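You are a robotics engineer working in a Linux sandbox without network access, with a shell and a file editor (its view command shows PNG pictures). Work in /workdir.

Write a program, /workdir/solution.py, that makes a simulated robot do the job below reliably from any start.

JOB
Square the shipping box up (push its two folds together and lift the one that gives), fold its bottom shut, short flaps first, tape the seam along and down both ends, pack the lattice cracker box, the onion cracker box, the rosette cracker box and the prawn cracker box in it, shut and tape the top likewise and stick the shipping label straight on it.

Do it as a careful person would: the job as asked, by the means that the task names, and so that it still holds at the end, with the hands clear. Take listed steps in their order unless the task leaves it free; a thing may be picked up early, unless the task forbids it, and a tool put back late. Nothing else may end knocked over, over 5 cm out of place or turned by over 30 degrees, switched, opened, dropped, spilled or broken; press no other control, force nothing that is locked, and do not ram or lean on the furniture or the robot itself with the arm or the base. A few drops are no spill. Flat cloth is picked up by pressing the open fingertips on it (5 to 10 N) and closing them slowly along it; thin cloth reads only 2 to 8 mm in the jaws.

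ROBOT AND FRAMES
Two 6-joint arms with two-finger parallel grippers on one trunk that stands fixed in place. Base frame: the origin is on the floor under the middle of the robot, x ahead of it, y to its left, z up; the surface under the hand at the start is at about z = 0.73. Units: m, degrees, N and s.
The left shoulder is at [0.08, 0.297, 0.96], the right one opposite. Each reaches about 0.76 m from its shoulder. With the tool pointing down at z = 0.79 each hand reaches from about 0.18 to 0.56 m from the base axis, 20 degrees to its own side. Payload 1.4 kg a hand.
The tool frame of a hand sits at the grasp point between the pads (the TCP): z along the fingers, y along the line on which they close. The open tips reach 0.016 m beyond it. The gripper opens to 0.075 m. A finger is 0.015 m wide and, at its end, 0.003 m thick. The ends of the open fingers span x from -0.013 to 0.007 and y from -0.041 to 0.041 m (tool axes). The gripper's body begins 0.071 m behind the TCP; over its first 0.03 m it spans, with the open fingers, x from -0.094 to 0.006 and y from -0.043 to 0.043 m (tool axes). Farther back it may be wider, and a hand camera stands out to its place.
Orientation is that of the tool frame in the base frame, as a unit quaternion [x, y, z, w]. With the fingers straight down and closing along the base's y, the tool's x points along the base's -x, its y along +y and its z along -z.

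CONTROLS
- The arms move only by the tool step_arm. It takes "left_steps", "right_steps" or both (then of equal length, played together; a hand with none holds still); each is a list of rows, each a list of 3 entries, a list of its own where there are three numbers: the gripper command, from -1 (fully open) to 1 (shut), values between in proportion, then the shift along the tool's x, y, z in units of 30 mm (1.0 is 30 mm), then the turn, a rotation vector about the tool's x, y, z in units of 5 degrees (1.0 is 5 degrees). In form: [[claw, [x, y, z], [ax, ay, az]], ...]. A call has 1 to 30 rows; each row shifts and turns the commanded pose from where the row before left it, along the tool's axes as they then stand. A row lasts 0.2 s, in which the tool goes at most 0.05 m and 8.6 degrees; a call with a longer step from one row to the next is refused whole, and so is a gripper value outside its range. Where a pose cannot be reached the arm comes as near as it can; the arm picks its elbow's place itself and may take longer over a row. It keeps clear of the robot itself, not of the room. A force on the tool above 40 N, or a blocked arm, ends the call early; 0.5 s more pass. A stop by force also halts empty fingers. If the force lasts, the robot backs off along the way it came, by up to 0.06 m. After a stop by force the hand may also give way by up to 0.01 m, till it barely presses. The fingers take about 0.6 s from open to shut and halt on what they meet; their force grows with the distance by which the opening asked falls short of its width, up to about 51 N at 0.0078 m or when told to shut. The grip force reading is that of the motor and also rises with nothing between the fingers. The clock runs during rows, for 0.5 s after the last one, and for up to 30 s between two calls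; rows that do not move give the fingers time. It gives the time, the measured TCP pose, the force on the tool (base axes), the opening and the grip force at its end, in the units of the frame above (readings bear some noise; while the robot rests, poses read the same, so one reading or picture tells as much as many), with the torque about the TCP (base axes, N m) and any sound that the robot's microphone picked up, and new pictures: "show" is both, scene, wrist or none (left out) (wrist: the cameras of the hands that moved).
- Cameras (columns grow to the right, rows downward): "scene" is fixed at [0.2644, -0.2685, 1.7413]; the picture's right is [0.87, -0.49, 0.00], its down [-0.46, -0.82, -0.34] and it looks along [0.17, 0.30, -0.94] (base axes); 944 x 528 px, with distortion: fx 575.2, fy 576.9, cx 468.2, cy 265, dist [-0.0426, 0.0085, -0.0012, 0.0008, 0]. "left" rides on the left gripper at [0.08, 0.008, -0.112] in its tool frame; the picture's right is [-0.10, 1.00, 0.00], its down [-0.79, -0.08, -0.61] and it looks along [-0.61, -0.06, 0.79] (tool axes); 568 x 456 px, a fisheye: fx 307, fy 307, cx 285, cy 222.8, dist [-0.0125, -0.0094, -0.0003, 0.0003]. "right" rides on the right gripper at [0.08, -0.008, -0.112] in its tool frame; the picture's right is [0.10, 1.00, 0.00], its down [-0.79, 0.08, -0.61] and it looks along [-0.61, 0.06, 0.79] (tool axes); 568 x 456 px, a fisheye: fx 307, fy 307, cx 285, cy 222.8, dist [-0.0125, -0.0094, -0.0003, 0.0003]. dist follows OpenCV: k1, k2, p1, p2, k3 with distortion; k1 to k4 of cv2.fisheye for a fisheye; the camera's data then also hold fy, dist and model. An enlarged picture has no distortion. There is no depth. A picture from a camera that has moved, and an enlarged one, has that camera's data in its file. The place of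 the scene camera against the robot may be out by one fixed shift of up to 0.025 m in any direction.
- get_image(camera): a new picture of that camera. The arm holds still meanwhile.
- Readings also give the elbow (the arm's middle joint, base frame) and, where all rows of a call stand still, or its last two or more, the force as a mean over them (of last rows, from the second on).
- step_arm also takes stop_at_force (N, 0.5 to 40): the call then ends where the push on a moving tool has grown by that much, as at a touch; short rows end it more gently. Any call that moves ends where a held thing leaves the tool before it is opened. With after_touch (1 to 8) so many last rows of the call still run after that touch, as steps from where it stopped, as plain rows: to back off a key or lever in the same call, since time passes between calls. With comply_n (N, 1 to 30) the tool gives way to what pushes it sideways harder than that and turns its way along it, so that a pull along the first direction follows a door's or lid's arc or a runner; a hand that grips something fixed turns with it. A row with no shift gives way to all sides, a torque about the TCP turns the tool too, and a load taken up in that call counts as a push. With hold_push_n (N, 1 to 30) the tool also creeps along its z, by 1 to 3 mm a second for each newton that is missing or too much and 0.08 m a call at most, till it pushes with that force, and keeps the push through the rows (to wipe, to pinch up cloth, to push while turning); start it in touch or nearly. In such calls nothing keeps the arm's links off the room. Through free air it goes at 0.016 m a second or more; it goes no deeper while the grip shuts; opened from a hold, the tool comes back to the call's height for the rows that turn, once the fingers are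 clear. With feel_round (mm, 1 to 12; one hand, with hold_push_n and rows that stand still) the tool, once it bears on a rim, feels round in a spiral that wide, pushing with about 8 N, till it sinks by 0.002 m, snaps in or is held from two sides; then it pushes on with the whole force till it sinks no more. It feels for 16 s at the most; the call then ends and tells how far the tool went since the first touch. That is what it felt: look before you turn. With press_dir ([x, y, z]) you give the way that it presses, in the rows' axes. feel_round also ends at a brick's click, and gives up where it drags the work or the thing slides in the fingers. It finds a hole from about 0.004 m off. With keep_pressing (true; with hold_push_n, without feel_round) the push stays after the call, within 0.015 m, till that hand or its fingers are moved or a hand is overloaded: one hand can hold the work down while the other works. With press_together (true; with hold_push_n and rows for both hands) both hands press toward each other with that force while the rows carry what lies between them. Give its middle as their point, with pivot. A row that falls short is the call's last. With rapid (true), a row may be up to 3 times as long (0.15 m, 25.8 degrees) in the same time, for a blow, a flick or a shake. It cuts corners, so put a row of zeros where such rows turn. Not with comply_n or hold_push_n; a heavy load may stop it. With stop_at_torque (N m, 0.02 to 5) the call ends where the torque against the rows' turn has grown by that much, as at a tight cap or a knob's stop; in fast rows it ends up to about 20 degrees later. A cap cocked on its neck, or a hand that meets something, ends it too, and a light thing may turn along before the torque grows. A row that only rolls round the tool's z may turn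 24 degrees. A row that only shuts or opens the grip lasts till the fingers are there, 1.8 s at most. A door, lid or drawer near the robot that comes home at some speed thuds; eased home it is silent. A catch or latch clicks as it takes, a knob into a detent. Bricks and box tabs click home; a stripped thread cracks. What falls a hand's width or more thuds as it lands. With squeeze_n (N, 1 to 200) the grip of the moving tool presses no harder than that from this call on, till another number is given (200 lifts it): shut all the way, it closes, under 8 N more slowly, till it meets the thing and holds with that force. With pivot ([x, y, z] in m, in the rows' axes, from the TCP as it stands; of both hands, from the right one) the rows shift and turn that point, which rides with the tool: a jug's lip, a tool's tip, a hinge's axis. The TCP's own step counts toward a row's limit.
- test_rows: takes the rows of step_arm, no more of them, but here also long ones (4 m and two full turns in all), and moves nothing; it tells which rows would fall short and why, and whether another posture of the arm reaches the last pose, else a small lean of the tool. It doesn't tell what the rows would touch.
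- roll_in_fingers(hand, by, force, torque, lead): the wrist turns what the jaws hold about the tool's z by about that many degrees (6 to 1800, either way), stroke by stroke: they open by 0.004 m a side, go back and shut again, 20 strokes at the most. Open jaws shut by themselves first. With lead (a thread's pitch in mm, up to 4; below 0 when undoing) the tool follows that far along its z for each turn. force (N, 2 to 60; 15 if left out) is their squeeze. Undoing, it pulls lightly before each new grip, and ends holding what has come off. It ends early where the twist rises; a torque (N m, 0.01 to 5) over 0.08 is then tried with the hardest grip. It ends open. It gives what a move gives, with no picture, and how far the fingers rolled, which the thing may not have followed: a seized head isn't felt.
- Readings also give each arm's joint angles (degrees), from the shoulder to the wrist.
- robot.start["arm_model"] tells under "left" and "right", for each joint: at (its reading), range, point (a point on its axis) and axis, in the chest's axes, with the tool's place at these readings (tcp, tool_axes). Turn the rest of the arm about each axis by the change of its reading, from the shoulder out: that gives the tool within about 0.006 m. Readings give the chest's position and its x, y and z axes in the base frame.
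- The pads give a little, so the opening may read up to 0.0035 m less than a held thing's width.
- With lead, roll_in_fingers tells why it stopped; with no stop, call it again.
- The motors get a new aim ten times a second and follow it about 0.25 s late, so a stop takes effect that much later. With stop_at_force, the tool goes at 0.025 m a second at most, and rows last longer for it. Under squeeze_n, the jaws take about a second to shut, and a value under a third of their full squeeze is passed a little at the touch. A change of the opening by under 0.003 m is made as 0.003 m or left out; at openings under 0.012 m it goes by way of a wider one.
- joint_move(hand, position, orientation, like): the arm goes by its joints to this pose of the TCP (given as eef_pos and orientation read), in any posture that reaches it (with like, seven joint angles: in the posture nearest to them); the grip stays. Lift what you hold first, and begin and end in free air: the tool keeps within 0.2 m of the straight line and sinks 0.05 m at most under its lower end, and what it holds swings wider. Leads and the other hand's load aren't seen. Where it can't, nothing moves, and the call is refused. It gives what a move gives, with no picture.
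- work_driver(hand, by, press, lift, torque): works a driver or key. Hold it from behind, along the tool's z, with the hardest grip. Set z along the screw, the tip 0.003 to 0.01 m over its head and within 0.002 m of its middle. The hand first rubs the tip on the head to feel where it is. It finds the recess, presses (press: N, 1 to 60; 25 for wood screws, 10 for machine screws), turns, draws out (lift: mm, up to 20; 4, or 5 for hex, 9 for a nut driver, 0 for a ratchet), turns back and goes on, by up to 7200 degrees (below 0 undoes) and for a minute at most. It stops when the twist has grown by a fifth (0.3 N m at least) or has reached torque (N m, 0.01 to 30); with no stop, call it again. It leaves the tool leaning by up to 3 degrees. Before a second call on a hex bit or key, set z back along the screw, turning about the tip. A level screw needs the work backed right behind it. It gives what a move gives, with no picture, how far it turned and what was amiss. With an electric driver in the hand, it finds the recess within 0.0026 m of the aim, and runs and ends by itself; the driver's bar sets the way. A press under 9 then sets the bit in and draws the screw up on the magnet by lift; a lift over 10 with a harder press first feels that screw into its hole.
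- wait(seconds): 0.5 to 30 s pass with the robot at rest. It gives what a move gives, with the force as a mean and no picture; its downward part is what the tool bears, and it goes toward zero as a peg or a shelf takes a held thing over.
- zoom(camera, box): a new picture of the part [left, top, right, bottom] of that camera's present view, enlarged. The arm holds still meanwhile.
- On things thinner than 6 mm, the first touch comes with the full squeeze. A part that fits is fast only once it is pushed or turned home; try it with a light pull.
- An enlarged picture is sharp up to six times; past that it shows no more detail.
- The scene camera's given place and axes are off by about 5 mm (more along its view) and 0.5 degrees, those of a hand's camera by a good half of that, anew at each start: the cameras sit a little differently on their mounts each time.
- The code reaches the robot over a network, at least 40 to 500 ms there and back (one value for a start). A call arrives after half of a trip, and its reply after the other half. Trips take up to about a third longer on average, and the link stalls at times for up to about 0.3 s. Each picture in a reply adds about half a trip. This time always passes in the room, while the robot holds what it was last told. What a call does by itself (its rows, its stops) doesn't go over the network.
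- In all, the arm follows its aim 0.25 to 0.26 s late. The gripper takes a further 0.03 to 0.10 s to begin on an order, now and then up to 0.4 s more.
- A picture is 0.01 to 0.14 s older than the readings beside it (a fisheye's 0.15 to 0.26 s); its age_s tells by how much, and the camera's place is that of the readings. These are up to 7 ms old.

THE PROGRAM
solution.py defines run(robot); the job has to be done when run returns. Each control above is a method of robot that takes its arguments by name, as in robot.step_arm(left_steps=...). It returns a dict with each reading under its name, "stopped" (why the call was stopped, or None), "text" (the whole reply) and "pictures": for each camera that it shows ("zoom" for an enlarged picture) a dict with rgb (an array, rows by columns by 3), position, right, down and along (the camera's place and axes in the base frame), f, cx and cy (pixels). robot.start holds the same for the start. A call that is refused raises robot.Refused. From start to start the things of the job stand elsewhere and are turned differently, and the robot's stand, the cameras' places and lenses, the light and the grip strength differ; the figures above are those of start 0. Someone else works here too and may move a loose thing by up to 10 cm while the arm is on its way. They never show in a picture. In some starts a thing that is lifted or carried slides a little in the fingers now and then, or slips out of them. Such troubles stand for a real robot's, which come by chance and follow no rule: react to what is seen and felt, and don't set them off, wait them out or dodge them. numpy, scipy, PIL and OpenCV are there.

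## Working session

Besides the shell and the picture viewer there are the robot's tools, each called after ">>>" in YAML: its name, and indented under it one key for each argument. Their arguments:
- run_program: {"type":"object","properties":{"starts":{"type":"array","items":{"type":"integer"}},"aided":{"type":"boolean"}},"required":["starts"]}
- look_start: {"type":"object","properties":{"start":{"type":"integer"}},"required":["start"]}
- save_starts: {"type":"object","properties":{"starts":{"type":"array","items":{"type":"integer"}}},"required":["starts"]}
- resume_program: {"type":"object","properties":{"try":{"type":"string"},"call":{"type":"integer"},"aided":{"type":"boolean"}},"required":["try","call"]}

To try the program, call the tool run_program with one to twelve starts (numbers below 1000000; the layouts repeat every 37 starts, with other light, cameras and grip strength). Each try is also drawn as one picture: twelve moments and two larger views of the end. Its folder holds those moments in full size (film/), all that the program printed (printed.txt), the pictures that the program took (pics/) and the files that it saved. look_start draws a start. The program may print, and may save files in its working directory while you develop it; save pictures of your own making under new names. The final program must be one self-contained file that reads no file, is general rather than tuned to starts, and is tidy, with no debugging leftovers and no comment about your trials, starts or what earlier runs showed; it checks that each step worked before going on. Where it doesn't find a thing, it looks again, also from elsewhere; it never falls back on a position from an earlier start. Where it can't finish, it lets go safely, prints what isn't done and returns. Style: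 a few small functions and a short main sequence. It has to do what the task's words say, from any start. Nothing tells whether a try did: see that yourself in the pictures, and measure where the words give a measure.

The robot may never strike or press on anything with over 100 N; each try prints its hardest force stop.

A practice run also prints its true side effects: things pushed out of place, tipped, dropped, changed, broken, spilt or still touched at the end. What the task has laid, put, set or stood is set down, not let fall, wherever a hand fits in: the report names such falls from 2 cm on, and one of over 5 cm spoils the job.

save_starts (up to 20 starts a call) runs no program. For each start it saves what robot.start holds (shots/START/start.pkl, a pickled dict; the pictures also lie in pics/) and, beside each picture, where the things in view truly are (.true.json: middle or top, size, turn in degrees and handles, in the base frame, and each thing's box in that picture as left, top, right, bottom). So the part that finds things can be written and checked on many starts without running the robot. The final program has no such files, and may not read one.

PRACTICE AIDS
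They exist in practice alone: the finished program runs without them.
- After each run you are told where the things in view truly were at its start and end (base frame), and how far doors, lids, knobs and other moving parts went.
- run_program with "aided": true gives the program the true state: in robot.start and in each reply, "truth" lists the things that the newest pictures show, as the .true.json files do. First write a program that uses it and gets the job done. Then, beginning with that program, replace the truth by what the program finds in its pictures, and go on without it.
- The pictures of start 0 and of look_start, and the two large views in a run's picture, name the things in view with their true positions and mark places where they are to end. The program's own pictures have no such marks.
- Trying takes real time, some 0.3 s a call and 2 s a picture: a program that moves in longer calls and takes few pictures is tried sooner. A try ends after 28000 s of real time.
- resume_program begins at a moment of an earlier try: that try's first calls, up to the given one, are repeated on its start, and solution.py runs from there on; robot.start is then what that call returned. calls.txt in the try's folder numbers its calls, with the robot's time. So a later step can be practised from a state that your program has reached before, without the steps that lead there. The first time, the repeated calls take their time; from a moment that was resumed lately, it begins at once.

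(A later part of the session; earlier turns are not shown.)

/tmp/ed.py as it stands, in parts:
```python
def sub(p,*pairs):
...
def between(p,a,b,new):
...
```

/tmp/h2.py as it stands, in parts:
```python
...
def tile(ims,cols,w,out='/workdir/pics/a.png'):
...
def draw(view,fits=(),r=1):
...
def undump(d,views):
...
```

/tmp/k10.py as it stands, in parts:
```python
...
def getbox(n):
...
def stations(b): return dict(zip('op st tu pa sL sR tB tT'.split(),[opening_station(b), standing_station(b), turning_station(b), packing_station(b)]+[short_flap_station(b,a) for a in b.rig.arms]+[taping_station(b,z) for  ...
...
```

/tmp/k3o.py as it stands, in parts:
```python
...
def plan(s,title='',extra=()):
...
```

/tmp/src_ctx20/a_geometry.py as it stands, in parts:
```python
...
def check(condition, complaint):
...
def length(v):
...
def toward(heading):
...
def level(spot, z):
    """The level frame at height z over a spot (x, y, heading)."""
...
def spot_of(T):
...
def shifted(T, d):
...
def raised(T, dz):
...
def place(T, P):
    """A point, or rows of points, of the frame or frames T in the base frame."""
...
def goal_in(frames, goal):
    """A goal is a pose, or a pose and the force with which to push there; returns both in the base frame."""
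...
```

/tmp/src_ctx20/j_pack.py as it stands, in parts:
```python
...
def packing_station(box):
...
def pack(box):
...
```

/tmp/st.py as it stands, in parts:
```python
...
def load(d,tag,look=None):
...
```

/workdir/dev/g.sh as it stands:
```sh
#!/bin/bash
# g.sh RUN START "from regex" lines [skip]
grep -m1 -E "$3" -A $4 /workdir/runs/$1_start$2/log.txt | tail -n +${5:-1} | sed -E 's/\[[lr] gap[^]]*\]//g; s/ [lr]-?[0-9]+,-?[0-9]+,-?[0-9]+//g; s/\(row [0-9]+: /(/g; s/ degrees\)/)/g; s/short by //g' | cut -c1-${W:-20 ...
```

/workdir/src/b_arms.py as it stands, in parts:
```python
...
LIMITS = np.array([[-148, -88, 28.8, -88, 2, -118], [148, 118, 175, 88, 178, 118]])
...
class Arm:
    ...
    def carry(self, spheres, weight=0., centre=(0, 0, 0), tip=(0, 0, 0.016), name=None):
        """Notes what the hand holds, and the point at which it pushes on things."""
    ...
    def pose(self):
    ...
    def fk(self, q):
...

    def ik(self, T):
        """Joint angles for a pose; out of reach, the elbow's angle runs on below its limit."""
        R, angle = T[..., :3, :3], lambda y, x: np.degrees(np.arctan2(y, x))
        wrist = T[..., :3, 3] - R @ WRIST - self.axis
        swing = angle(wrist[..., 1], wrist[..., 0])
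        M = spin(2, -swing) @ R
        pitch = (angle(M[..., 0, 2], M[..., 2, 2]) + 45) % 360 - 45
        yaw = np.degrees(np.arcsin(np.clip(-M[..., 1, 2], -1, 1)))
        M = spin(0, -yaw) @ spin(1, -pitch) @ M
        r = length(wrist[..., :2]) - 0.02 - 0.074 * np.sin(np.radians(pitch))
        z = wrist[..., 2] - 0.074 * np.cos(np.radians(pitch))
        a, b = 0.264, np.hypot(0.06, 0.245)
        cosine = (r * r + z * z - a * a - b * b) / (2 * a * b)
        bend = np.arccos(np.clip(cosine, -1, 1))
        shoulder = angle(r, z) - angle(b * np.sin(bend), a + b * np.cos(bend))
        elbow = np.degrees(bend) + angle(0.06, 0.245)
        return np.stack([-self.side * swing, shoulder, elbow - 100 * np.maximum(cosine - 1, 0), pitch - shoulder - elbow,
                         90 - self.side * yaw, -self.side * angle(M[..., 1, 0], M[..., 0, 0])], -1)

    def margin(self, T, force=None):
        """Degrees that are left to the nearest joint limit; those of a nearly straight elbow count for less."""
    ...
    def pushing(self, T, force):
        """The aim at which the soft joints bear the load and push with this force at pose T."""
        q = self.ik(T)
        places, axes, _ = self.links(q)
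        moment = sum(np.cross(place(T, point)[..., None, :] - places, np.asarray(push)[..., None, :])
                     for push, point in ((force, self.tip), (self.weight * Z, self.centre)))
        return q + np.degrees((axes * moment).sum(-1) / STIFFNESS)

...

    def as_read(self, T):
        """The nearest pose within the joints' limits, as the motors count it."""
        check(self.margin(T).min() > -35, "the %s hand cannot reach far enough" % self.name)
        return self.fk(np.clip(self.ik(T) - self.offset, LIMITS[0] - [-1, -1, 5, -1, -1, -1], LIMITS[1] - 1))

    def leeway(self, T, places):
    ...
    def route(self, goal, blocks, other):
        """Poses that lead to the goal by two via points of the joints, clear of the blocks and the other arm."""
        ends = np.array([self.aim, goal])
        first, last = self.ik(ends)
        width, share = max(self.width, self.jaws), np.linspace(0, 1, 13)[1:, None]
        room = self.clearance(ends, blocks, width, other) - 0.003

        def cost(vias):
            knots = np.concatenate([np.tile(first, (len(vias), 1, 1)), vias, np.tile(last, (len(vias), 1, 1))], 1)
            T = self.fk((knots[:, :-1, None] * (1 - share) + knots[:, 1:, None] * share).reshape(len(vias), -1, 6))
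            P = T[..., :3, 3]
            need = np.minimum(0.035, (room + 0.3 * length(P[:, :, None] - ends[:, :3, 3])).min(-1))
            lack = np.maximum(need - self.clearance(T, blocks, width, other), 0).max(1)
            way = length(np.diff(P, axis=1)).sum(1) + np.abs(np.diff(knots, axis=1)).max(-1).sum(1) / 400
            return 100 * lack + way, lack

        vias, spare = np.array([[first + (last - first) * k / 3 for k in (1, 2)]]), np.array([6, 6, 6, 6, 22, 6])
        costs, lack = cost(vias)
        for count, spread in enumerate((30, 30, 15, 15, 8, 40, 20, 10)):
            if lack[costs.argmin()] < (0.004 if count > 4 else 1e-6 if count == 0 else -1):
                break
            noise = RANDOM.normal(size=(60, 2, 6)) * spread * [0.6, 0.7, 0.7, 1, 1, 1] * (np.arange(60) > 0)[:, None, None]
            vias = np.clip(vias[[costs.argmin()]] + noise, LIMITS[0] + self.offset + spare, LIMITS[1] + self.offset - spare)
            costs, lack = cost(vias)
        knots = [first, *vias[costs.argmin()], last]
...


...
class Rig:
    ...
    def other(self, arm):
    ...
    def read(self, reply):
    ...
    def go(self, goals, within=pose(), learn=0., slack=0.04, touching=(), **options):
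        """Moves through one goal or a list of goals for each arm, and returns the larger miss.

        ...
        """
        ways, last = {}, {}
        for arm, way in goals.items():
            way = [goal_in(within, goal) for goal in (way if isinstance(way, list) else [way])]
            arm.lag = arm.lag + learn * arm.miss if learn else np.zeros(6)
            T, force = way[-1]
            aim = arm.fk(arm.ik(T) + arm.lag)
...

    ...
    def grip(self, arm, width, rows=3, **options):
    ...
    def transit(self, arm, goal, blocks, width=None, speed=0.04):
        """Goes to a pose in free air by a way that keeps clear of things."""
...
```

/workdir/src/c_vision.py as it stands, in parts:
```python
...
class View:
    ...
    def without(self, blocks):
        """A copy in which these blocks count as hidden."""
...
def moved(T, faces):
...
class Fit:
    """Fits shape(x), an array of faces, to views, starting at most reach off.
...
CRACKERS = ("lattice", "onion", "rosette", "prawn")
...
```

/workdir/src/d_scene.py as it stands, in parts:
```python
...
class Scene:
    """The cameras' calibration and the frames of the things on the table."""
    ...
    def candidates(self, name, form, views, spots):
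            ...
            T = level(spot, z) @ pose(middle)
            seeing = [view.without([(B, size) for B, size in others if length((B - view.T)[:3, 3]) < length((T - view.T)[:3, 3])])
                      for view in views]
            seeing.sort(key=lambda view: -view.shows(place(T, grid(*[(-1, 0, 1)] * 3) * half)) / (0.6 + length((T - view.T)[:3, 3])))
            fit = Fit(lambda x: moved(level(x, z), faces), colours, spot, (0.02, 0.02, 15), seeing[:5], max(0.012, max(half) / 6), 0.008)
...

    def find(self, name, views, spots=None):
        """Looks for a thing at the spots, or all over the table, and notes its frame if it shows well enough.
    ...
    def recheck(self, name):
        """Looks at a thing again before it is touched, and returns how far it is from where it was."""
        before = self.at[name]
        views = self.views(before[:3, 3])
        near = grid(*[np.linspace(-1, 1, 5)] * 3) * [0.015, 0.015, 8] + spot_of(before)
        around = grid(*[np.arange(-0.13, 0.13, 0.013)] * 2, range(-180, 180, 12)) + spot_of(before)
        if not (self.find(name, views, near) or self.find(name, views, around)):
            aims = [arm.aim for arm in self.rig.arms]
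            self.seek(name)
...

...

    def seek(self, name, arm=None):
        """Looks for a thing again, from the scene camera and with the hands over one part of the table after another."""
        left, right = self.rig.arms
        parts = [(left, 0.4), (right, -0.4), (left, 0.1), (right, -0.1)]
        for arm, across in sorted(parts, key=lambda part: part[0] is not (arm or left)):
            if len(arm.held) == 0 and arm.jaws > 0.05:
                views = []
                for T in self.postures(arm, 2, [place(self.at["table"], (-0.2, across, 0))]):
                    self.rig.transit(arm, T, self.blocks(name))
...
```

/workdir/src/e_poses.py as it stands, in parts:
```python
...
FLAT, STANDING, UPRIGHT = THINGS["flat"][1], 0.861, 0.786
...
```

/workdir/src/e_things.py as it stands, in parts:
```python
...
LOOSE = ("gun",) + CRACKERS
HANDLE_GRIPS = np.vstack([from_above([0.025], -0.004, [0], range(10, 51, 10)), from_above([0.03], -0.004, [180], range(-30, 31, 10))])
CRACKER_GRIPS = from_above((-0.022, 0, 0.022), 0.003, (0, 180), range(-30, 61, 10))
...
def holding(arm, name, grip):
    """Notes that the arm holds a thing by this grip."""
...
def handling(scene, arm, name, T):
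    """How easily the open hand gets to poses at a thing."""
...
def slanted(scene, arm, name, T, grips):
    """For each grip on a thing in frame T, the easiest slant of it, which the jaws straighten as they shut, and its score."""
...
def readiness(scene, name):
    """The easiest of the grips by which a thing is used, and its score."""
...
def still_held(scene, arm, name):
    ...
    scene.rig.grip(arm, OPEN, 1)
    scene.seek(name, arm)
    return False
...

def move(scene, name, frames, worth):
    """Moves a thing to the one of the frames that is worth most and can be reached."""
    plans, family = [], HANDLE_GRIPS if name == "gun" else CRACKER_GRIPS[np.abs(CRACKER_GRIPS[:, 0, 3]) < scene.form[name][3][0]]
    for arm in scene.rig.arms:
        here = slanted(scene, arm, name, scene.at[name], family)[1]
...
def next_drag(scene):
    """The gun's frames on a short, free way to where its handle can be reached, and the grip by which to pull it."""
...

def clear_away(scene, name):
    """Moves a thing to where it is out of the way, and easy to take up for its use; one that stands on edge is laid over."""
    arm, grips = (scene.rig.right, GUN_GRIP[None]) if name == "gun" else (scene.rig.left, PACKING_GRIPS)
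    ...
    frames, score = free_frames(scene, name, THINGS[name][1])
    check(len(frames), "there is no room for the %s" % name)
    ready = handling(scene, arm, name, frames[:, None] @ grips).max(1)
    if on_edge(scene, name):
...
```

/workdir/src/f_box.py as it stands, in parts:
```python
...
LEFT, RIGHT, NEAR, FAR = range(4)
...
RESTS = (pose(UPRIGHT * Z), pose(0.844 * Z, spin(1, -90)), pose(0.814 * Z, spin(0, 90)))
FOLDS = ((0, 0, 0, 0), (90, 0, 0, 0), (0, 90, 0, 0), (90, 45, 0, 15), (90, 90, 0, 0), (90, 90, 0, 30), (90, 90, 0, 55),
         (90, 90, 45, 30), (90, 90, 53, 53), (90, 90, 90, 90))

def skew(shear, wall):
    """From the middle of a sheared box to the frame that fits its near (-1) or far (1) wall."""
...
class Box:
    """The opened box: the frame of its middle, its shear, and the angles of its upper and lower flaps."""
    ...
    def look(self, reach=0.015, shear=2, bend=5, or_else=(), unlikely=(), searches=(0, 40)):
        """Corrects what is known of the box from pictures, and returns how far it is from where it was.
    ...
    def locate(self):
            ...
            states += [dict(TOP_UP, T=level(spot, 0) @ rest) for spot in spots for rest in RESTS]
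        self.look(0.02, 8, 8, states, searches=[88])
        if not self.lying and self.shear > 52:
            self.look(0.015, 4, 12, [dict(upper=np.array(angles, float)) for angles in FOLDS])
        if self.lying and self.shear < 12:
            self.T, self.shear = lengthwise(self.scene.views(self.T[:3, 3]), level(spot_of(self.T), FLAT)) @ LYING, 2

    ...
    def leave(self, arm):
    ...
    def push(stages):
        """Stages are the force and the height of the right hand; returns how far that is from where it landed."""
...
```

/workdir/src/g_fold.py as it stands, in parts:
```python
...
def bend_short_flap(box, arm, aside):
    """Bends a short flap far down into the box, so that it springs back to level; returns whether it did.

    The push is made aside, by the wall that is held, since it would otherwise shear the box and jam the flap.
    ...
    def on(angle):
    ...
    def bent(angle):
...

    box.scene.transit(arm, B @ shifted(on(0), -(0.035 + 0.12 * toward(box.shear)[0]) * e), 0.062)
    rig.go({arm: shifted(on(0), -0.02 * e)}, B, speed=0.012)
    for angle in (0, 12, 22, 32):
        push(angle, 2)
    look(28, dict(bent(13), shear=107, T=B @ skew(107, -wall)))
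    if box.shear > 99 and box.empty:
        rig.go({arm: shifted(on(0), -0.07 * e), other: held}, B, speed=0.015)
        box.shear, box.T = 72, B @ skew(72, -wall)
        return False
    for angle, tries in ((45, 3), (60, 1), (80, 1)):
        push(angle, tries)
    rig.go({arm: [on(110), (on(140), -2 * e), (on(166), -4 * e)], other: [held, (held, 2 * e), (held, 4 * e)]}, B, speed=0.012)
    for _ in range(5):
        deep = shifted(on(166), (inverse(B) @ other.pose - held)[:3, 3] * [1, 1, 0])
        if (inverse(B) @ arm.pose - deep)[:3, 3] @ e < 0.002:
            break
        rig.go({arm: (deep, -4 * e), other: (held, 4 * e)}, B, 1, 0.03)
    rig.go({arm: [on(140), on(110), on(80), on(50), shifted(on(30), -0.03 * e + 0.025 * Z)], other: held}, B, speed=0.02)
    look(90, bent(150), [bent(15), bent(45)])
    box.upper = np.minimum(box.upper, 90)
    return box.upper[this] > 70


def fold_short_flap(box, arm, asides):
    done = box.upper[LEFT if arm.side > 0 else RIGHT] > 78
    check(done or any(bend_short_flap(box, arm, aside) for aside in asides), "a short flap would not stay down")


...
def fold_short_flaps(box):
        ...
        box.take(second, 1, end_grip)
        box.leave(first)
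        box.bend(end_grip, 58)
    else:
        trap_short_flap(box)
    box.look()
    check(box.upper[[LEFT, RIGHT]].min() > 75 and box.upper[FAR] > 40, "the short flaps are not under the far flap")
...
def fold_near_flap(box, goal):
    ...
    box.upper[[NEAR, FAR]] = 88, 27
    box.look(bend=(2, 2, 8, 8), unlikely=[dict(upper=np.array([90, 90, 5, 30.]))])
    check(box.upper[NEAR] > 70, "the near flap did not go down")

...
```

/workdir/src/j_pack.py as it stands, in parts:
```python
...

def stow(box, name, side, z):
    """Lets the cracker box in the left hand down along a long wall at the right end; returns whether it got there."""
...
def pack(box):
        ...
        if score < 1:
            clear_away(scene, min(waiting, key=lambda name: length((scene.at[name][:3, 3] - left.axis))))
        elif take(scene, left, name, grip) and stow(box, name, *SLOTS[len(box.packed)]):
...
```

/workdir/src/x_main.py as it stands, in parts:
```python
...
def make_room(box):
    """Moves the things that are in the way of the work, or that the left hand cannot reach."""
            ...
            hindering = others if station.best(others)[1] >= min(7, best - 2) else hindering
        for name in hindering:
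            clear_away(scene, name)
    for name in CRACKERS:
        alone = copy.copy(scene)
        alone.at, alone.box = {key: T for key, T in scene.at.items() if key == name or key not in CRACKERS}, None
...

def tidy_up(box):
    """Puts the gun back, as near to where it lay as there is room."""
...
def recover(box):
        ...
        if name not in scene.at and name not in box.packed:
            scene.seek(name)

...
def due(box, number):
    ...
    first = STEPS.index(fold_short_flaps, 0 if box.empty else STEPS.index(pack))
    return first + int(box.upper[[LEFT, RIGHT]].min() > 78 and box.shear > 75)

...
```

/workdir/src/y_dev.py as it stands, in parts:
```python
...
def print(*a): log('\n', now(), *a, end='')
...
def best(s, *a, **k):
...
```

View /workdir/pics/a.png

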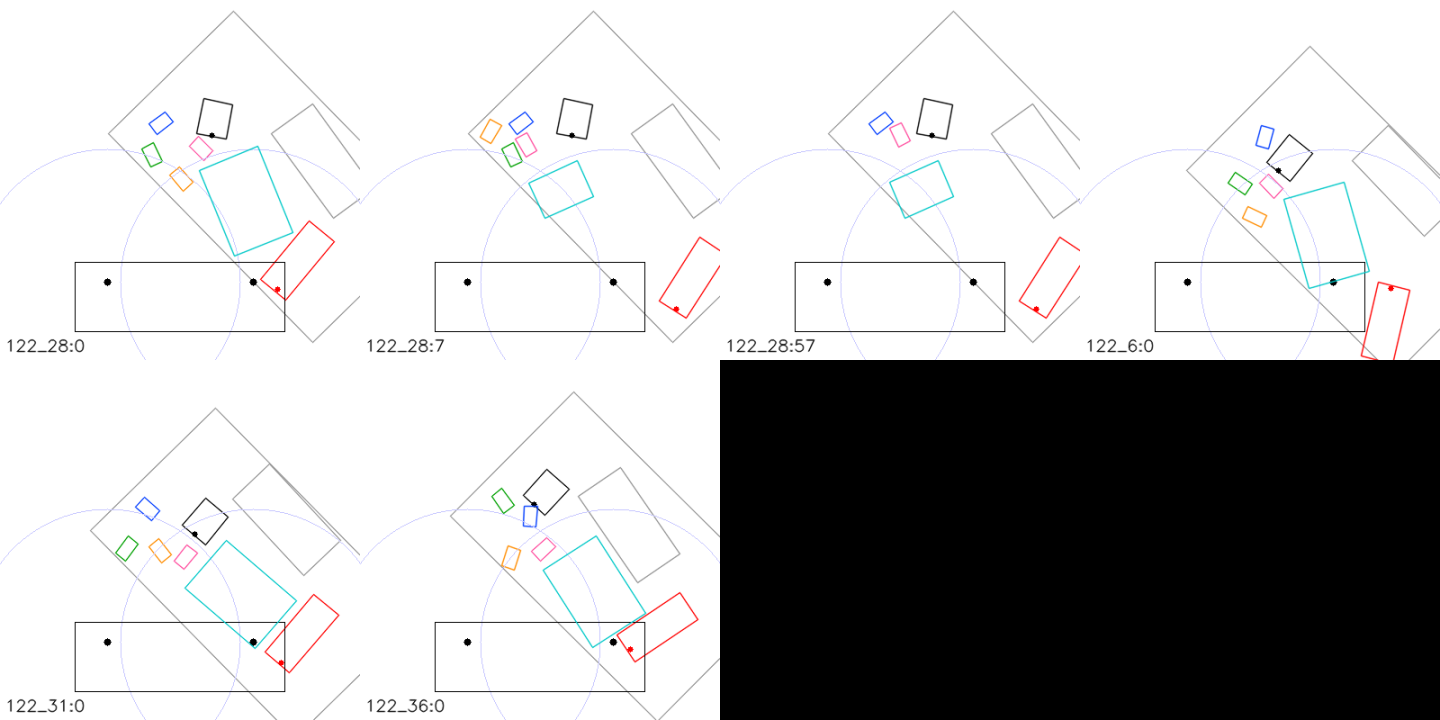

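```bash
cd /workdir; cat /tmp/k10.py; cat /tmp/p1.py; sed -n 1,12p /tmp/h2.py | cut -c1-200;  W=300 dev/g.sh 122 36 "^== 0 " 6
```

```text
exec(open('/tmp/k8.py').read().split("if __name__=='__main__':\n  ims")[0]); exec(open('/tmp/st.py').read().split('\n',1)[1])
def getbox(n):
    if '_' in n:
        b=load(n,0).box
        for a in b.rig.arms: a.folded=Arm(a.name,a.side).folded
        return b
    return mkbox(int(n))
def stations(b): return dict(zip('op st tu pa sL sR tB tT'.split(),[opening_station(b), standing_station(b), turning_station(b), packing_station(b)]+[short_flap_station(b,a) for a in b.rig.arms]+[taping_station(b,z) for z in (STANDING,UPRIGHT)]))
if __name__=='__main__':
  ims=[]
  for n in sys.argv[1:]:
    b=getbox(n); ex=[]; print(n,'table',spot_of(b.scene.at['table']),'label',spot_of(b.scene.at['label']),'flat',spot_of(b.T))
    for k,st in stations(b).items():
        T,sc=st.best(LOOSE)
        if sc<10: print('  ',k,spot_of(T),'%.0f'%sc,parts(st,T,LOOSE)); ex.append(place(T,sq*([0.19,0.13,0] if k=='op' else [0.11,0.08,0])))
    ims.append(plan(b.scene,str(n),ex))
  tile(ims,4,300)
exec(open('/tmp/h2.py').read())
LAY=pickle.load(open('/tmp/layouts.pkl','rb')); LAY[31]['table']=np.array([0.357,-0.38,-45]); LAY[31]['leaflet']=np.array([0.44,-0.53,-45]); LAY[36]['leaflet']=np.array([0.55,-0.42,-41])
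for n,(x,y,a) in {6:(0.037,-0.524,-14),21:(0.076,-0.527,-23),28:(0.155,-0.478,-41),31:(0.108,-0.497,-45)}.items(): LAY[n]['gun']=np.r_[(np.array([x,y,0])+spin(2,a)@[-0.0934,-0.017,0])[:2],a]
def mk(n):
    s=Scene(Rig(Fake(n))); s.at={k:level(v,THINGS[k][1]) for k,v in LAY[n].items()}; return s
import os,sys,glob,json,pickle,time; os.chdir('/tmp')
from PIL import Image
exec(''.join(open(f).read() for f in sorted(glob.glob('/workdir/src/[a-x]_*.py'))))
np.set_printoptions(precision=3,suppress=True,linewidth=200)
def tile(ims,cols,w,out='/workdir/pics/a.png'):
    ims=[cv2.resize(i,(w,int(i.shape[0]*w/i.shape[1])),interpolation=cv2.INTER_AREA) for i in ims]; h=max(i.shape[0] for i in ims); o=np.zeros((h*-(-len(ims)//cols),w*cols,3),np.uint8)
    for k,i in enumerate(ims): o[k//cols*h:k//cols*h+len(i),k%cols*w:k%cols*w+w]=i
    Image.fromarray(o).save(out)
def loadpic(f):
    p=json.load(open(f[:-4]+'.json')); p['rgb']=np.array(Image.open(f).convert('RGB')); p['dist']=np.array(p.get('dist',[0]*5)); return p
def draw(view,fits=(),r=1):
    im=np.ascontiguousarray(view.picture['rgb']).copy(); im[view.free<0.5]=im[view.free<0.5]//2+np.array([0,0,60],np.uint8)
== 0 make_room #55 t=105 gun False; gun False; gun -37,-58/27;
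 #64 take r gun 2 gun -9,-7/0; w75 False gun False; gun False; gun 99,-222/141;
 #77 take l lat 8 lat -15,-0/1; w54 True
 #85 put lat (0.600,0.250,150) lat -15,6/0;
 #94 take l ros 8 ros -12,2/0; w54 True
 #102 put ros (0.550,0.175,150) ros -14,5/0;
 #111 take l pra 8 pra -14,1/0; w54 True
```

```bash
cd /workdir; cat > /tmp/v5.py <<'E'
exec(open('/tmp/h2.py').read())
ims=[]
for a in sys.argv[1:]:
    d,n=a.split(':'); d='/workdir/runs/'+d.replace('_','_start'); f=sorted(glob.glob(f'{d}/find_{n}_*.pkl'))[0]; L=pickle.load(open(f,'rb')); vs=undump(d,L['views']); print(L['name'],L['true'],spot_of(L['at'][L['name']]) if L['name'] in L['at'] else None,len(vs))
    ims+=[draw(v) for v in vs[:3]]
tile(ims,3,520)
E
python3 /tmp/v5.py 122_36:57 122_36:64 122_36:415; grep -m1 -A1 "^== 0" runs/122_start36/log.txt | cut -c1-100; sed -n 1,3p runs/122_start36/log.txt | cut -c1-400
```

```text
gun [  0.069  -0.41  -56.   ] [  0.062  -0.416 -56.257] 1
gun [  0.069  -0.41  -56.   ] [  0.062  -0.416 -56.257] 3
gun [  0.069  -0.41  -56.   ] [ 0.168 -0.632 84.966] 2
== 0 make_room #55 t=105 gun False; gun False; gun -37,-58/27;
 #64 take r gun 2 gun -9,-7/0; w75 False gun False; gun False; gun 99,-222/141;
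 lea ; fla -11,-4/0; lab -6,-4/-0; gun -15,-7/1; lat -10,-3/-0; oni -9,-3/-1; ros -13,-5/-1; pra -9,-5/-1;
 fla -13,-2/1; tab (0.413,-0.311,-45); lea ; lab -13,3/-0; gun -7,-6/-0; lat -14,1/0; oni -12,3/-0; ros -14,-0/-1; pra -11,0/-0;
== 0 make_room #55 t=105 gun False; gun False; gun -37,-58/27;
```

View /workdir/pics/a.png

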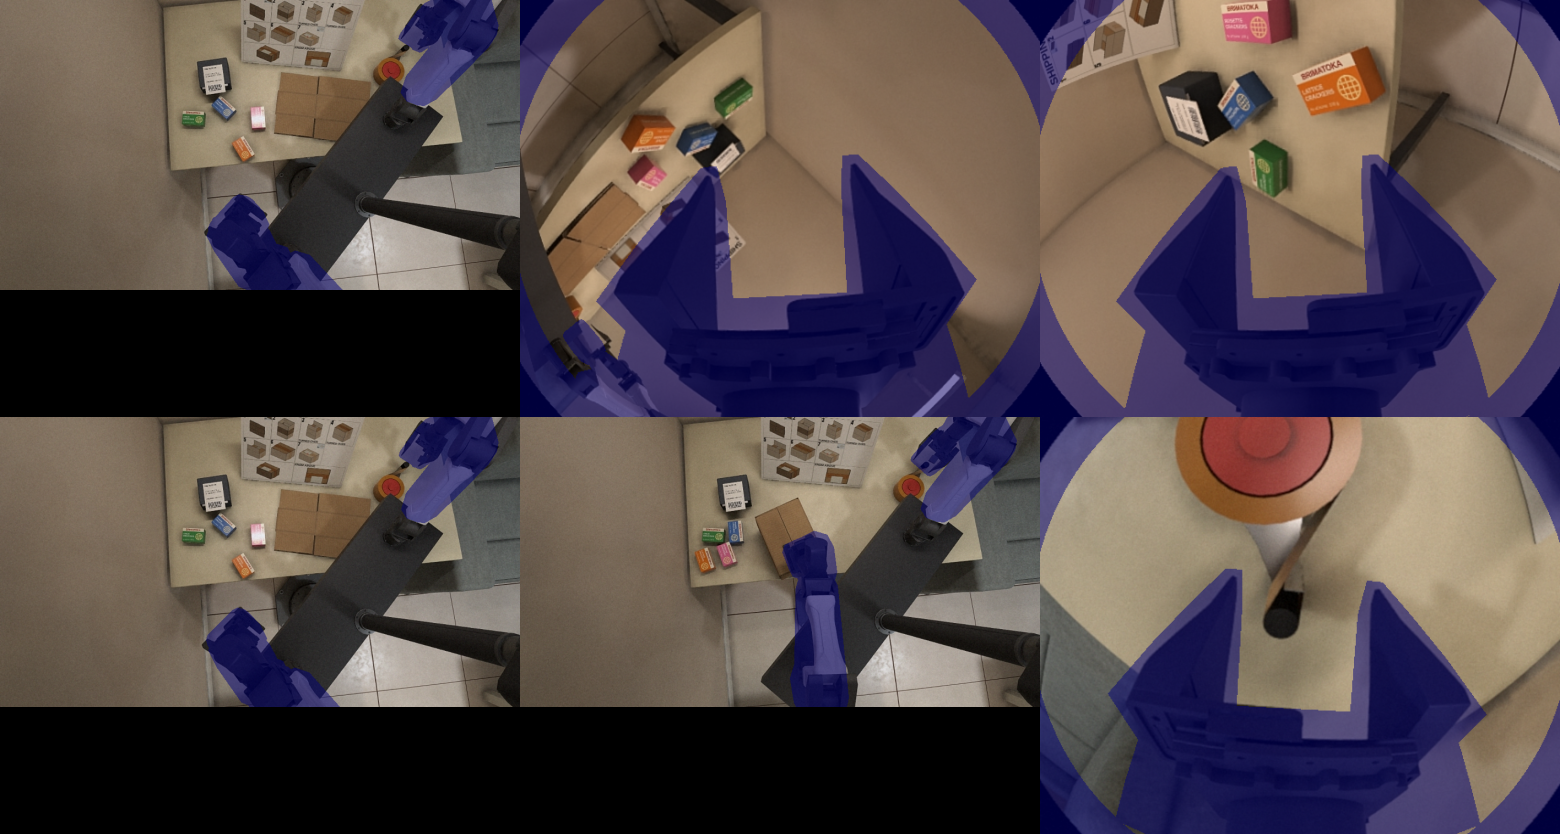

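```bash
cd /workdir; cat > /tmp/e1.py <<'E'
exec(open('/tmp/ed.py').read())
sub('b_arms.py',
('''    def ik(self, T):
        """Joint angles for a pose; out of reach, the elbow's angle runs on below its limit."""''',
'''    def ik(self, T, least=0.):
        """Joint angles for a pose. Out of reach, the elbow keeps its least bend or, with none, runs on below its limit."""'''),
('''        bend = np.arccos(np.clip(cosine, -1, 1))
''','''        cosine = np.minimum(cosine, np.cos(np.radians(least))) if least else cosine
        bend = np.arccos(np.clip(cosine, -1, 1))
'''),
('''    def as_read(self, T):
        """The nearest pose within the joints' limits, as the motors count it."""
        check(self.margin(T).min() > -35, "the %s hand cannot reach far enough" % self.name)
        return self.fk(np.clip(self.ik(T) - self.offset, LIMITS[0] - [-1, -1, 5, -1, -1, -1], LIMITS[1] - 1))
''','''    def nearest(self, T):
        """The nearest pose within the arm's length."""
        check(self.margin(T).min() > -35, "the %s hand cannot reach far enough" % self.name)
        return self.fk(self.ik(T, 10 + self.offset[2]))

    def as_read(self, T):
        """The nearest pose within the joints' limits, as the motors count it."""
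        return self.fk(np.clip(self.ik(self.nearest(T)) - self.offset, LIMITS[0] - [-1, -1, 5, -1, -1, -1], LIMITS[1] - 1))
'''),
('''        q = self.ik(T)
        give = self.pushing(T, force) + self.lag - q
''','''        q = self.ik(T)
        give = self.pushing(T, force) + self.lag - q
'''),
('''            way = [goal_in(within, goal) for goal in (way if isinstance(way, list) else [way])]
''','''            way = [goal_in(within, goal) for goal in (way if isinstance(way, list) else [way])]
            way = [(arm.nearest(T), force) for T, force in way]
'''),
('''        ends = np.array([self.aim, goal])
''','''        ends = self.nearest(np.array([self.aim, goal]))
'''))
sub('d_scene.py',
('''            seeing = [view.without([(B, size) for B, size in others if length((B - view.T)[:3, 3]) < length((T - view.T)[:3, 3])])
                      for view in views]
''','''            seeing = [view.without([(B, size) for B, size in others if B[2, 3] < FLAT + 0.005 or
                                    length((B - view.T)[:3, 3]) < length((T - view.T)[:3, 3])]) for view in views]
'''),
('''        before = self.at[name]
        views = self.views(before[:3, 3])
''','''        before, ((faces, colours), _, middle, _) = self.at[name], self.form[name]
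        views = self.views(place(before, np.array(middle)))
'''),
('''        if not (self.find(name, views, near) or self.find(name, views, around)):
''','''        if not (self.find(name, views, near) or Fit(lambda x: moved(before, faces), colours, [], [], views, 0.005).share > 0.6
                or self.find(name, views, around)):
'''),
('''    def seek(self, name, arm=None):
        """Looks for a thing again, from the scene camera and with the hands over one part of the table after another."""
        left, right = self.rig.arms
        parts = [(left, 0.4), (right, -0.4), (left, 0.1), (right, -0.1)]
        for arm, across in sorted(parts, key=lambda part: part[0] is not (arm or left)):
            if len(arm.held) == 0 and arm.jaws > 0.05:
                views = []
''','''    def seek(self, name):
        """Looks for a thing again, from the scene camera and with the hands over one part of the table after another."""
        parts = [(arm, arm.side * across) for arm in self.rig.arms for across in (0.4, 0.1)]
        for arm, across in parts[2:] + parts[:2] if name == "gun" else parts:
            if len(arm.held) == 0 and arm.jaws > 0.05:
                views = []
'''))
sub('e_things.py',('scene.seek(name, arm)','scene.seek(name)'),
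('''def move(scene, name, frames, worth):
    """Moves a thing to the one of the frames that is worth most and can be reached."""
    plans, family = [], HANDLE_GRIPS if name == "gun" else CRACKER_GRIPS[np.abs(CRACKER_GRIPS[:, 0, 3]) < scene.form[name][3][0]]
''','''def grips_on(scene, name):
    return HANDLE_GRIPS if name == "gun" else CRACKER_GRIPS[np.abs(CRACKER_GRIPS[:, 0, 3]) < scene.form[name][3][0]]


def handiest(scene, names):
    """The thing that is the easiest to get hold of."""
    return max(names, key=lambda name: max(slanted(scene, arm, name, scene.at[name], grips_on(scene, name))[1].max() for arm in scene.rig.arms))


def move(scene, name, frames, worth):
    """Moves a thing to the one of the frames that is worth most and can be reached."""
    plans, family = [], grips_on(scene, name)
'''))
sub('j_pack.py',('''clear_away(scene, min(waiting, key=lambda name: length((scene.at[name][:3, 3] - left.axis))))''','''clear_away(scene, handiest(scene, waiting))'''),
('''def stow(box''','''def awkward(box):
    """The cracker boxes that the left hand could not take, one after the other, with the box standing ready for them."""
    scene = copy.copy(box.scene)
    scene.at = dict(scene.at)
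    Box(scene, packing_station(box).best(LOOSE)[0], 90)
    for name in CRACKERS * 3:
        if name in scene.at and readiness(scene, name)[1] > 2:
            del scene.at[name]
    return [name for name in CRACKERS if name in scene.at]


def stow(box'''))
between('x_main.py','''    for name in CRACKERS:
        alone''','''def tidy_up''','''    for _ in range(5):
        names = awkward(box)
        if not names:
            break
        clear_away(scene, handiest(scene, names))


''')
E
cat /tmp/ed.py; python3 /tmp/e1.py; cat > /tmp/m1.py <<'E'
exec(open('/tmp/k10.py').read().split("if __name__=='__main__':\n  ims")[0])
OUT=[]
def take(scene,arm,name,grip):
    OUT.append('%s:%s%.0f'%(arm.name[0],name[:3],slanted(scene,arm,name,scene.at[name],grip[None])[1][0])); holding(arm,name,grip); scene.aside[name]=scene.at.pop(name); return True
def put(scene,arm,name,T):
    OUT[-1]+='>%.0f(%.2f,%.2f)'%(slanted(scene,arm,name,T,arm.grip[None])[1][0],*T[:2,3]); scene.at[name]=T; arm.carry(None)
def drag_gun(scene): OUT.append('drag'); scene.at['gun']=next_drag(scene)[0][-1]
def stow(*a): a[0].rig.left.carry(None); return True
Scene.park=Scene.watch=Box.look=lambda *a,**k:None
ims=[]
for n in sys.argv[1:]:
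    b=getbox(n); OUT.clear(); t=time.time()
    try:
        make_room(b); t=time.time()-t
        sc=' '.join('%s%.0f'%(k,s) for k,st in stations(b).items() for s in [st.best()[1]] if s<8); OUT.append('|'+sc+'|')
        b.T=packing_station(b).best()[0]; b.shear=90; ims.append(plan(b.scene,n,[place(b.T,sq*[0.11,0.08,0])])); pack(b)
    except Trouble as e: OUT.append(str(e))
    print(n,'%.0fs'%t,*OUT,flush=True)
tile(ims,5,300)
E
python3 /tmp/m1.py 122_6 122_9 122_18 122_21 122_22 > /tmp/o1 2>&1 & python3 /tmp/m1.py 122_23 122_28 122_31 122_34 122_36 > /tmp/o2 2>&1; wait; cat /tmp/o1 /tmp/o2
```

```text
def sub(p,*pairs):
    p=p if p[0]=='/' else '/workdir/src/'+p; s=open(p).read()
    for a,b in pairs:
        assert a in s,(p,a); s=s.replace(a,b)
    open(p,'w').write(s)
def between(p,a,b,new):
    p=p if p[0]=='/' else '/workdir/src/'+p; s=open(p).read(); i=s.index(a); j=s.index(b,i) if b else len(s); open(p,'w').write(s[:i]+new+s[j:])
122_6 5s l:lat8>7(0.52,0.20) l:oni8>8(0.55,0.10) r:ros8>7(0.45,0.15) l:pra6>8(0.35,0.05) l:pra8>8(0.35,0.05) l:pra8>8(0.35,0.05) l:pra8>8(0.35,0.05) l:pra8>8(0.35,0.05) |op-8 tT4| l:ros4 l:oni8 l:lat8 l:pra8>8(0.52,0.20) l:pra8
122_9 3s drag r:gun8>8(0.05,-0.55) l:lat8>5(0.67,0.18) l:pra-6>8(0.52,0.08) l:pra8>8(0.52,0.08) l:pra8>8(0.52,0.08) l:pra8>8(0.52,0.08) || l:lat8 l:oni8 l:ros7 l:pra5
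122_18 4s drag r:gun8>8(0.03,-0.55) l:ros8>8(0.52,0.10) l:ros8>8(0.52,0.10) l:ros8>8(0.52,0.10) l:ros8>8(0.52,0.10) l:ros8>8(0.52,0.10) || l:oni8 l:pra7 l:ros5 l:lat3
122_21 6s r:gun7>8(0.00,-0.65) l:ros8>8(0.55,0.10) l:lat8>8(0.45,0.05) l:lat8>8(0.45,0.05) l:lat8>8(0.45,0.05) l:lat8>8(0.45,0.05) l:lat8>8(0.45,0.05) l:lat8>8(0.45,0.05) |op7 tT7| l:oni8 l:ros8 l:lat5>7(0.57,0.18) l:lat8 r:pra3>8(0.55,0.05) l:pra8
122_22 4s drag r:gun8>8(0.03,-0.55) l:lat8>8(0.60,0.18) r:ros7>8(0.60,0.08) l:ros8>8(0.60,0.08) l:pra-6>8(0.50,0.13) || l:pra6 l:lat8 l:ros8 l:oni5
122_23 5s drag l:lat8>8(0.50,0.05) l:oni8>8(0.60,0.18) l:ros5>0(0.55,0.13) l:lat8>8(0.50,0.05) l:lat8>8(0.50,0.05) l:lat8>8(0.50,0.05) l:lat8>8(0.50,0.05) l:lat8>8(0.50,0.05) |op1 tT7| l:lat8 l:pra6>6(0.65,0.08) l:pra5 l:oni0>2(0.60,0.05) l:oni7 l:ros8
122_28 4s drag r:gun8>8(0.00,-0.60) r:ros8>-0(0.62,0.05) l:lat8>8(0.67,0.20) l:oni5>5(0.60,0.13) l:ros5>8(0.52,0.05) l:ros8>8(0.52,0.05) l:ros8>8(0.52,0.05) l:ros8>8(0.52,0.05) |pa6| l:lat8 l:oni4 l:pra4>8(0.67,0.20) l:pra8 l:ros-0>7(0.55,0.08) l:ros8
122_31 4s drag l:lat8>7(0.52,0.28) l:oni8>7(0.52,0.18) l:ros8>8(0.42,0.18) |op-4 tu8 tT-6| l:lat8 l:ros8 l:oni8 l:pra5
122_34 4s r:gun2>8(0.00,-0.57) l:lat8>7(0.67,0.20) r:ros8>8(0.55,0.05) l:ros8>8(0.55,0.05) l:ros8>8(0.55,0.05) l:ros8>8(0.55,0.05) l:ros8>8(0.55,0.05) |pa2| l:lat5 l:oni2>8(0.67,0.18) l:oni8 l:ros-3>7(0.62,0.13) l:ros8 l:pra2>7(0.67,0.18) l:pra8
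122_36 9s drag r:gun8>8(0.00,-0.60) l:lat8>8(0.60,0.25) l:ros8>8(0.55,0.18) l:pra8>8(0.55,0.08) l:lat8>8(0.60,0.25) l:pra8>8(0.55,0.08) l:pra8>8(0.55,0.08) l:pra8>8(0.55,0.08) l:pra8>8(0.55,0.08) l:pra8>8(0.55,0.08) |op-2 tu1 tT-6| l:lat8 l:ros8 l:pra2 l:oni5
```

```bash
cd /workdir; cat > /tmp/e2.py <<'E'
exec(open('/tmp/ed.py').read())
between('j_pack.py','def awkward','def stow','''def when_packing(box):
    """The scene as it will be with the box standing ready for the cracker boxes."""
    scene = copy.copy(box.scene)
    scene.at = dict(scene.at)
    Box(scene, packing_station(box).best(LOOSE)[0], 90)
    return scene


def awkward(scene):
    """The cracker boxes that are left when the left hand has taken all that it can, one after the other."""
    for name in CRACKERS * 3:
        if name in scene.at and readiness(scene, name)[1] > 1:
            del scene.at[name]
    return [name for name in CRACKERS if name in scene.at]


''')
sub('e_things.py',('def clear_away(scene, name):\n    """Moves a thing to where it is out of the way, and easy to take up for its use; one that stands on edge is laid over."""',
'def clear_away(scene, name, later=None):\n    """Moves a thing out of the way, to where it is easy to take up for its use in the later scene; one on edge is laid over."""'),
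('ready = handling(scene, arm, name, frames[:, None] @ grips)','ready = handling(later or scene, arm, name, frames[:, None] @ grips)'))
sub('x_main.py',('''        for name in hindering:
            clear_away(scene, name)
''','''        for name in hindering:
            clear_away(scene, name, when_packing(box))
'''))
between('x_main.py','''    for _ in range(5):
        names''','''def tidy_up''','''    done = []
    while names := [name for name in awkward(when_packing(box)) if name not in done]:
        done.append(handiest(scene, names))
        clear_away(scene, done[-1], when_packing(box))


''')
E
python3 /tmp/e2.py; python3 --version; python3 /tmp/m1.py 122_6 122_9 122_18 122_21 122_22 > /tmp/o1 2>&1 & python3 /tmp/m1.py 122_23 122_28 122_31 122_34 122_36 > /tmp/o2 2>&1; wait; cat /tmp/o1 /tmp/o2; python3 /tmp/k10.py 122_6 122_31 122_36 122_23
```

```text
Python 3.13.15
122_6 5s l:lat8>7(0.52,0.20) l:oni8>8(0.55,0.10) r:ros8>8(0.45,0.13) l:pra6>8(0.65,0.05) |op-5 tT4| l:ros5 l:oni8 l:lat8 l:pra7
122_9 3s drag r:gun8>8(0.05,-0.55) l:lat8>5(0.67,0.18) l:pra-6>3(0.57,0.20) || l:oni8 l:pra2 l:lat8 l:ros8
122_18 4s drag r:gun8>8(0.03,-0.55) l:ros8>6(0.50,0.13) l:lat3>4(0.67,0.13) l:oni8>8(0.60,0.23) || l:oni8 l:ros8 l:lat7 l:pra7
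122_21 5s r:gun7>8(0.00,-0.65) l:ros8>8(0.57,0.08) l:lat8>5(0.50,0.10) l:lat5>4(0.67,0.10) r:pra3>8(0.47,0.05) |op8 tT7| l:ros7 l:oni8 l:pra8 l:lat7
122_22 4s drag r:gun8>8(0.03,-0.55) l:lat8>8(0.57,0.18) r:ros7>7(0.62,0.08) l:pra-6>-1(0.67,0.18) || l:lat3 l:pra3 l:oni5 l:ros-2>8(0.67,0.23) l:ros8
122_23 4s drag l:lat8>7(0.65,0.13) l:oni8>8(0.55,0.13) l:ros5>7(0.50,0.05) l:ros8>8(0.50,0.05) |op1 tT7| l:oni8 l:ros8 l:pra8 l:lat8
122_28 4s drag r:gun8>8(0.00,-0.60) r:ros8>-0(0.62,0.05) l:lat8>8(0.67,0.20) l:oni5>5(0.60,0.13) l:ros5>5(0.62,0.05) l:pra-2>8(0.52,0.05) |pa6| l:lat8 l:pra2 l:oni1>8(0.67,0.20) l:oni8 l:ros-4>8(0.67,0.20) l:ros8
122_31 5s drag l:lat8>7(0.52,0.28) l:oni8>7(0.52,0.18) l:ros8>8(0.42,0.18) |op-4 tu8 tT-6| l:lat8 l:ros8 l:oni8 l:pra5
122_34 1798434354s r:gun2>8(0.00,-0.57) l:lat8>7(0.67,0.20) r:ros8>8(0.55,0.05) l:oni1>5(0.65,0.10) there is no room for the prawn
122_36 8s drag r:gun8>8(0.00,-0.60) l:lat8>8(0.60,0.25) l:ros8>8(0.55,0.18) l:pra8>7(0.47,0.13) l:lat8>8(0.60,0.25) l:pra8>7(0.57,0.08) l:oni3>7(0.47,0.13) |op-1 tu1 tT-6| l:lat8 l:oni4 l:pra8 l:ros8
122_6 table [  0.354  -0.377 -44.682] label [  0.561  -0.113 -39.602] flat [   0.253   -0.274 -164.077]
   op [   0.38    -0.028 -128.   ] 1 room 3 l10/18/35 r5/5/24 r46/46/46 l1/1/6 l13/13/13 l13/13/13 l15/15/15
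   tu [  0.38   -0.208 -27.   ] 9 room 9 l9/18/18 l12/14/14 r13/13/13 r13/13/17
   tT [  0.38   -0.172 -46.   ] 4 room 13 l10/10/12 l29/29/29 r34/34/41 r35/35/37 l43/43/43 l30/30/45 l29/36/28 r4/25/27 r4/25/27 r32/32/32 r17/17/17 r4/4/19 r11/11/10 l4/4/4 r38/44/44
122_31 table [  0.344  -0.308 -45.544] label [  0.546  -0.095 -40.04 ] flat [   0.258   -0.251 -130.993]
   op [   0.38     0.008 -128.   ] 1 room 3 l17/18/35 r5/5/25 r41/41/41 l1/1/5 l12/12/12 l11/11/11 l4/4/4
   tu [  0.356  -0.196 -27.   ] 8 room 12 l10/18/18 l13/13/13 r11/15/15 r8/8/21
   tT [  0.368  -0.124 -46.   ] -6 room 4 l4/4/4 l25/25/25 r26/26/41 r33/33/36 l50/50/50 l25/25/53 l32/32/24 r-4/35/36 r-4/35/36 r30/30/31 r26/26/26 r4/4/26 r14/14/20 l-6/-6/-6 r29/45/45
122_36 table [  0.413  -0.311 -44.773] label [  0.667  -0.014 -42.031] flat [   0.269   -0.225 -147.134]
   op [   0.392   -0.028 -128.   ] 7 room 8 l18/18/31 r9/9/28 r45/45/45 l7/7/9 l16/16/16 l16/16/16 l12/12/12
   tu [  0.44   -0.004 -15.   ] 3 room 4 l12/12/12 l12/12/12 r12/24/24 r3/20/20
   tT [  0.428  -0.028 -22.   ] -6 room 17 l8/8/8 l22/22/22 r46/46/46 r44/47/45 l51/51/54 l30/30/53 l42/42/36 r-4/26/27 r-4/25/25 r40/40/40 r21/21/21 r8/8/13 r20/20/19 l-6/-6/-6 r41/41/41
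122_23 table [  0.404  -0.393 -47.115] label [  0.617  -0.133 -47.11 ] flat [   0.288   -0.268 -137.155]
   op [   0.404   -0.064 -134.   ] 6 room 6 l18/18/18 r8/8/25 r42/42/42 l13/13/13 l16/16/16 l16/16/16 l10/10/10
   tT [  0.428  -0.16  -46.   ] 7 room 7 l15/15/15 l32/32/32 r51/51/51 r47/47/49 l39/39/39 l44/44/42 l32/32/23 r11/29/30 r11/29/30 r41/41/41 r22/22/22 r9/9/17 r17/17/16 l8/8/8 r34/53/53
```

```bash
cd /workdir; cat > /tmp/e3.py <<'E'
exec(open('/tmp/ed.py').read())
sub('e_things.py',('''    check(len(frames), "there is no room for the %s" % name)
''','''    if not len(frames):
        return
'''))
sub('g_fold.py',
('''    """Bends a short flap far down into the box, so that it springs back to level; returns whether it did.
''','''    """Bends a short flap far down into the box, so that it springs back to a little below level.
'''),
('''    box.scene.transit(arm, B @ shifted(on(0), -(0.035 + 0.12 * toward(box.shear)[0]) * e), 0.062)
    rig.go({arm: shifted(on(0), -0.02 * e)}, B, speed=0.012)
    for angle in (0, 12, 22, 32):
        push(angle, 2)
    look(28, dict(bent(13), shear=107, T=B @ skew(107, -wall)))
    if box.shear > 99 and box.empty:
        rig.go({arm: shifted(on(0), -0.07 * e), other: held}, B, speed=0.015)
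        box.shear, box.T = 72, B @ skew(72, -wall)
        return False
    for angle''','''    if box.upper[this] > 70:
        box.scene.transit(arm, B @ raised(on(45), 0.02), 0.062)
    else:
        box.scene.transit(arm, B @ shifted(on(0), -(0.035 + 0.12 * toward(box.shear)[0]) * e), 0.062)
        rig.go({arm: shifted(on(0), -0.02 * e)}, B, speed=0.012)
        for angle in (0, 12, 22, 32):
            push(angle, 2)
        look(28, dict(bent(13), shear=107, T=B @ skew(107, -wall)))
        if box.shear > 99 and box.empty:
            rig.go({arm: shifted(on(0), -0.07 * e), other: held}, B, speed=0.015)
            box.shear, box.T = 72, B @ skew(72, -wall)
            return
    for angle'''),
('''    box.upper = np.minimum(box.upper, 90)
    return box.upper[this] > 70


def fold_short_flap(box, arm, asides):
    done = box.upper[LEFT if arm.side > 0 else RIGHT] > 78
    check(done or any(bend_short_flap(box, arm, aside) for aside in asides), "a short flap would not stay down")
''','''    box.upper = np.minimum(box.upper, 95)


def fold_short_flap(box, arm, asides, enough=78):
    flap = LEFT if arm.side > 0 else RIGHT
    for aside in asides:
        if box.upper[flap] < enough:
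            bend_short_flap(box, arm, aside)
    check(box.upper[flap] > 70, "a short flap would not stay down")
'''),
('''        box.leave(first)
        box.bend(end_grip, 58)
''','''        box.leave(first)
        for arm in (first,):
            fold_short_flap(box, arm, (0,), 91)
        box.bend(end_grip, 58)
'''),
('''    box.look(bend=(2, 2, 8, 8), unlikely=[dict(upper=np.array([90, 90, 5, 30.]))])
    check(box.upper[NEAR] > 70, "the near flap did not go down")''',
'''    shift = box.look(bend=(2, 2, 8, 8), unlikely=[dict(upper=np.array([90, 90, 5, 30.]))])
    check(box.upper[NEAR] > 70 and shift < 0.055, "the near flap did not go down")'''))
sub('g_fold.py',('''        for arm in (first,):
            fold_short_flap(box, arm, (0,), 91)
''','''        fold_short_flap(box, first, (0,), 91)
'''))
sub('f_box.py',('''        self.look(0.02, 8, 8, states, searches=[88])
''','''        if not self.lying and self.shear > 52:
            states += [dict(upper=np.array(angles, float)) for angles in FOLDS[::3]]
        self.look(0.02, 8, 8, states, searches=[88])
'''),
('''FOLDS = ((0, 0, 0, 0), (90, 0, 0, 0), (0, 90, 0, 0), (90, 45, 0, 15), (90, 90, 0, 0), (90, 90, 0, 30), (90, 90, 0, 55),
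         (90, 90, 45, 30), (90, 90, 53, 53), (90, 90, 90, 90))''',
'''FOLDS = ((0, 0, 0, 0), (90, 0, 0, 0), (0, 90, 0, 0), (90, 90, 0, 50), (90, 45, 0, 15), (90, 90, 0, 0), (90, 90, 53, 53),
         (90, 90, 0, 30), (90, 90, 45, 30), (90, 90, 90, 90))'''))
sub('x_main.py',('''    return first + int(box.upper[[LEFT, RIGHT]].min() > 78 and box.shear > 75)''',
'''    return first + int(box.upper[[LEFT, RIGHT]].min() > 78 and box.shear > 75 and not (box.empty and box.upper[NEAR] < 20))'''))
E
python3 /tmp/e3.py; grep -h -E "fold_near \(" runs/11[0-9]*/log.txt runs/122*/log.txt | grep -E "\[[0-9]+,[0-9]+,[7-9][0-9]," | grep -o " mv[0-9]*" | tr -d '\n'; echo; grep -h -E "fold_shor \(" runs/11[0-9]*/log.txt runs/122*/log.txt | grep -E -o "\[[0-9]+,[0-9]+,-?[0-9]+,[4-6][0-9]\] [0-9/]* T[0-9]*\[[0-9-]*,[0-9-]*" | sed -E 's/,-?[0-9]+,[0-9]+\] [0-9\/]* /|/' | tr '\n' ' '
```

```text
 mv28 mv12 mv28 mv18 mv11 mv19 mv15 mv18 mv12 mv15 mv16 mv18 mv26 mv18 mv4 mv26 mv19 mv22 mv19 mv21 mv17 mv20 mv18 mv10 mv16 mv20 mv24 mv27 mv21 mv24 mv20 mv20 mv87
[90,93|T88[87,95 [92,93|T88[88,94 [92,90|T88[88,91 [93,93|T88[88,93 [94,92|T89[87,92 [93,90|T88[89,91 [93,90|T89[90,90 [93,91|T88[93,90 [93,90|T88[90,88 [88,91|T88[86,90 [89,86|T89[88,89 [94,91|T88[92,91 [95,91|T88[86,94 [91,90|T88[90,91 [90,87|T88[89,89 [94,92|T88[91,91 [88,87|T89[88,87 [93,92|T88[89,91 [91,88|T88[89,88 [92,90|T88[86,92 [91,88|T88[89,89 [93,90|T88[88,91 [91,90|T88[90,90 [92,88|T88[86,89 [87,86|T88[86,89 [92,90|T88[89,90 [86,89|T88[86,89 [83,85|T88[86,89 [93,89|T89[90,88 [96,91|T88[88,97 [91,89|T88[91,89 [95,88|T89[91,88 
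```

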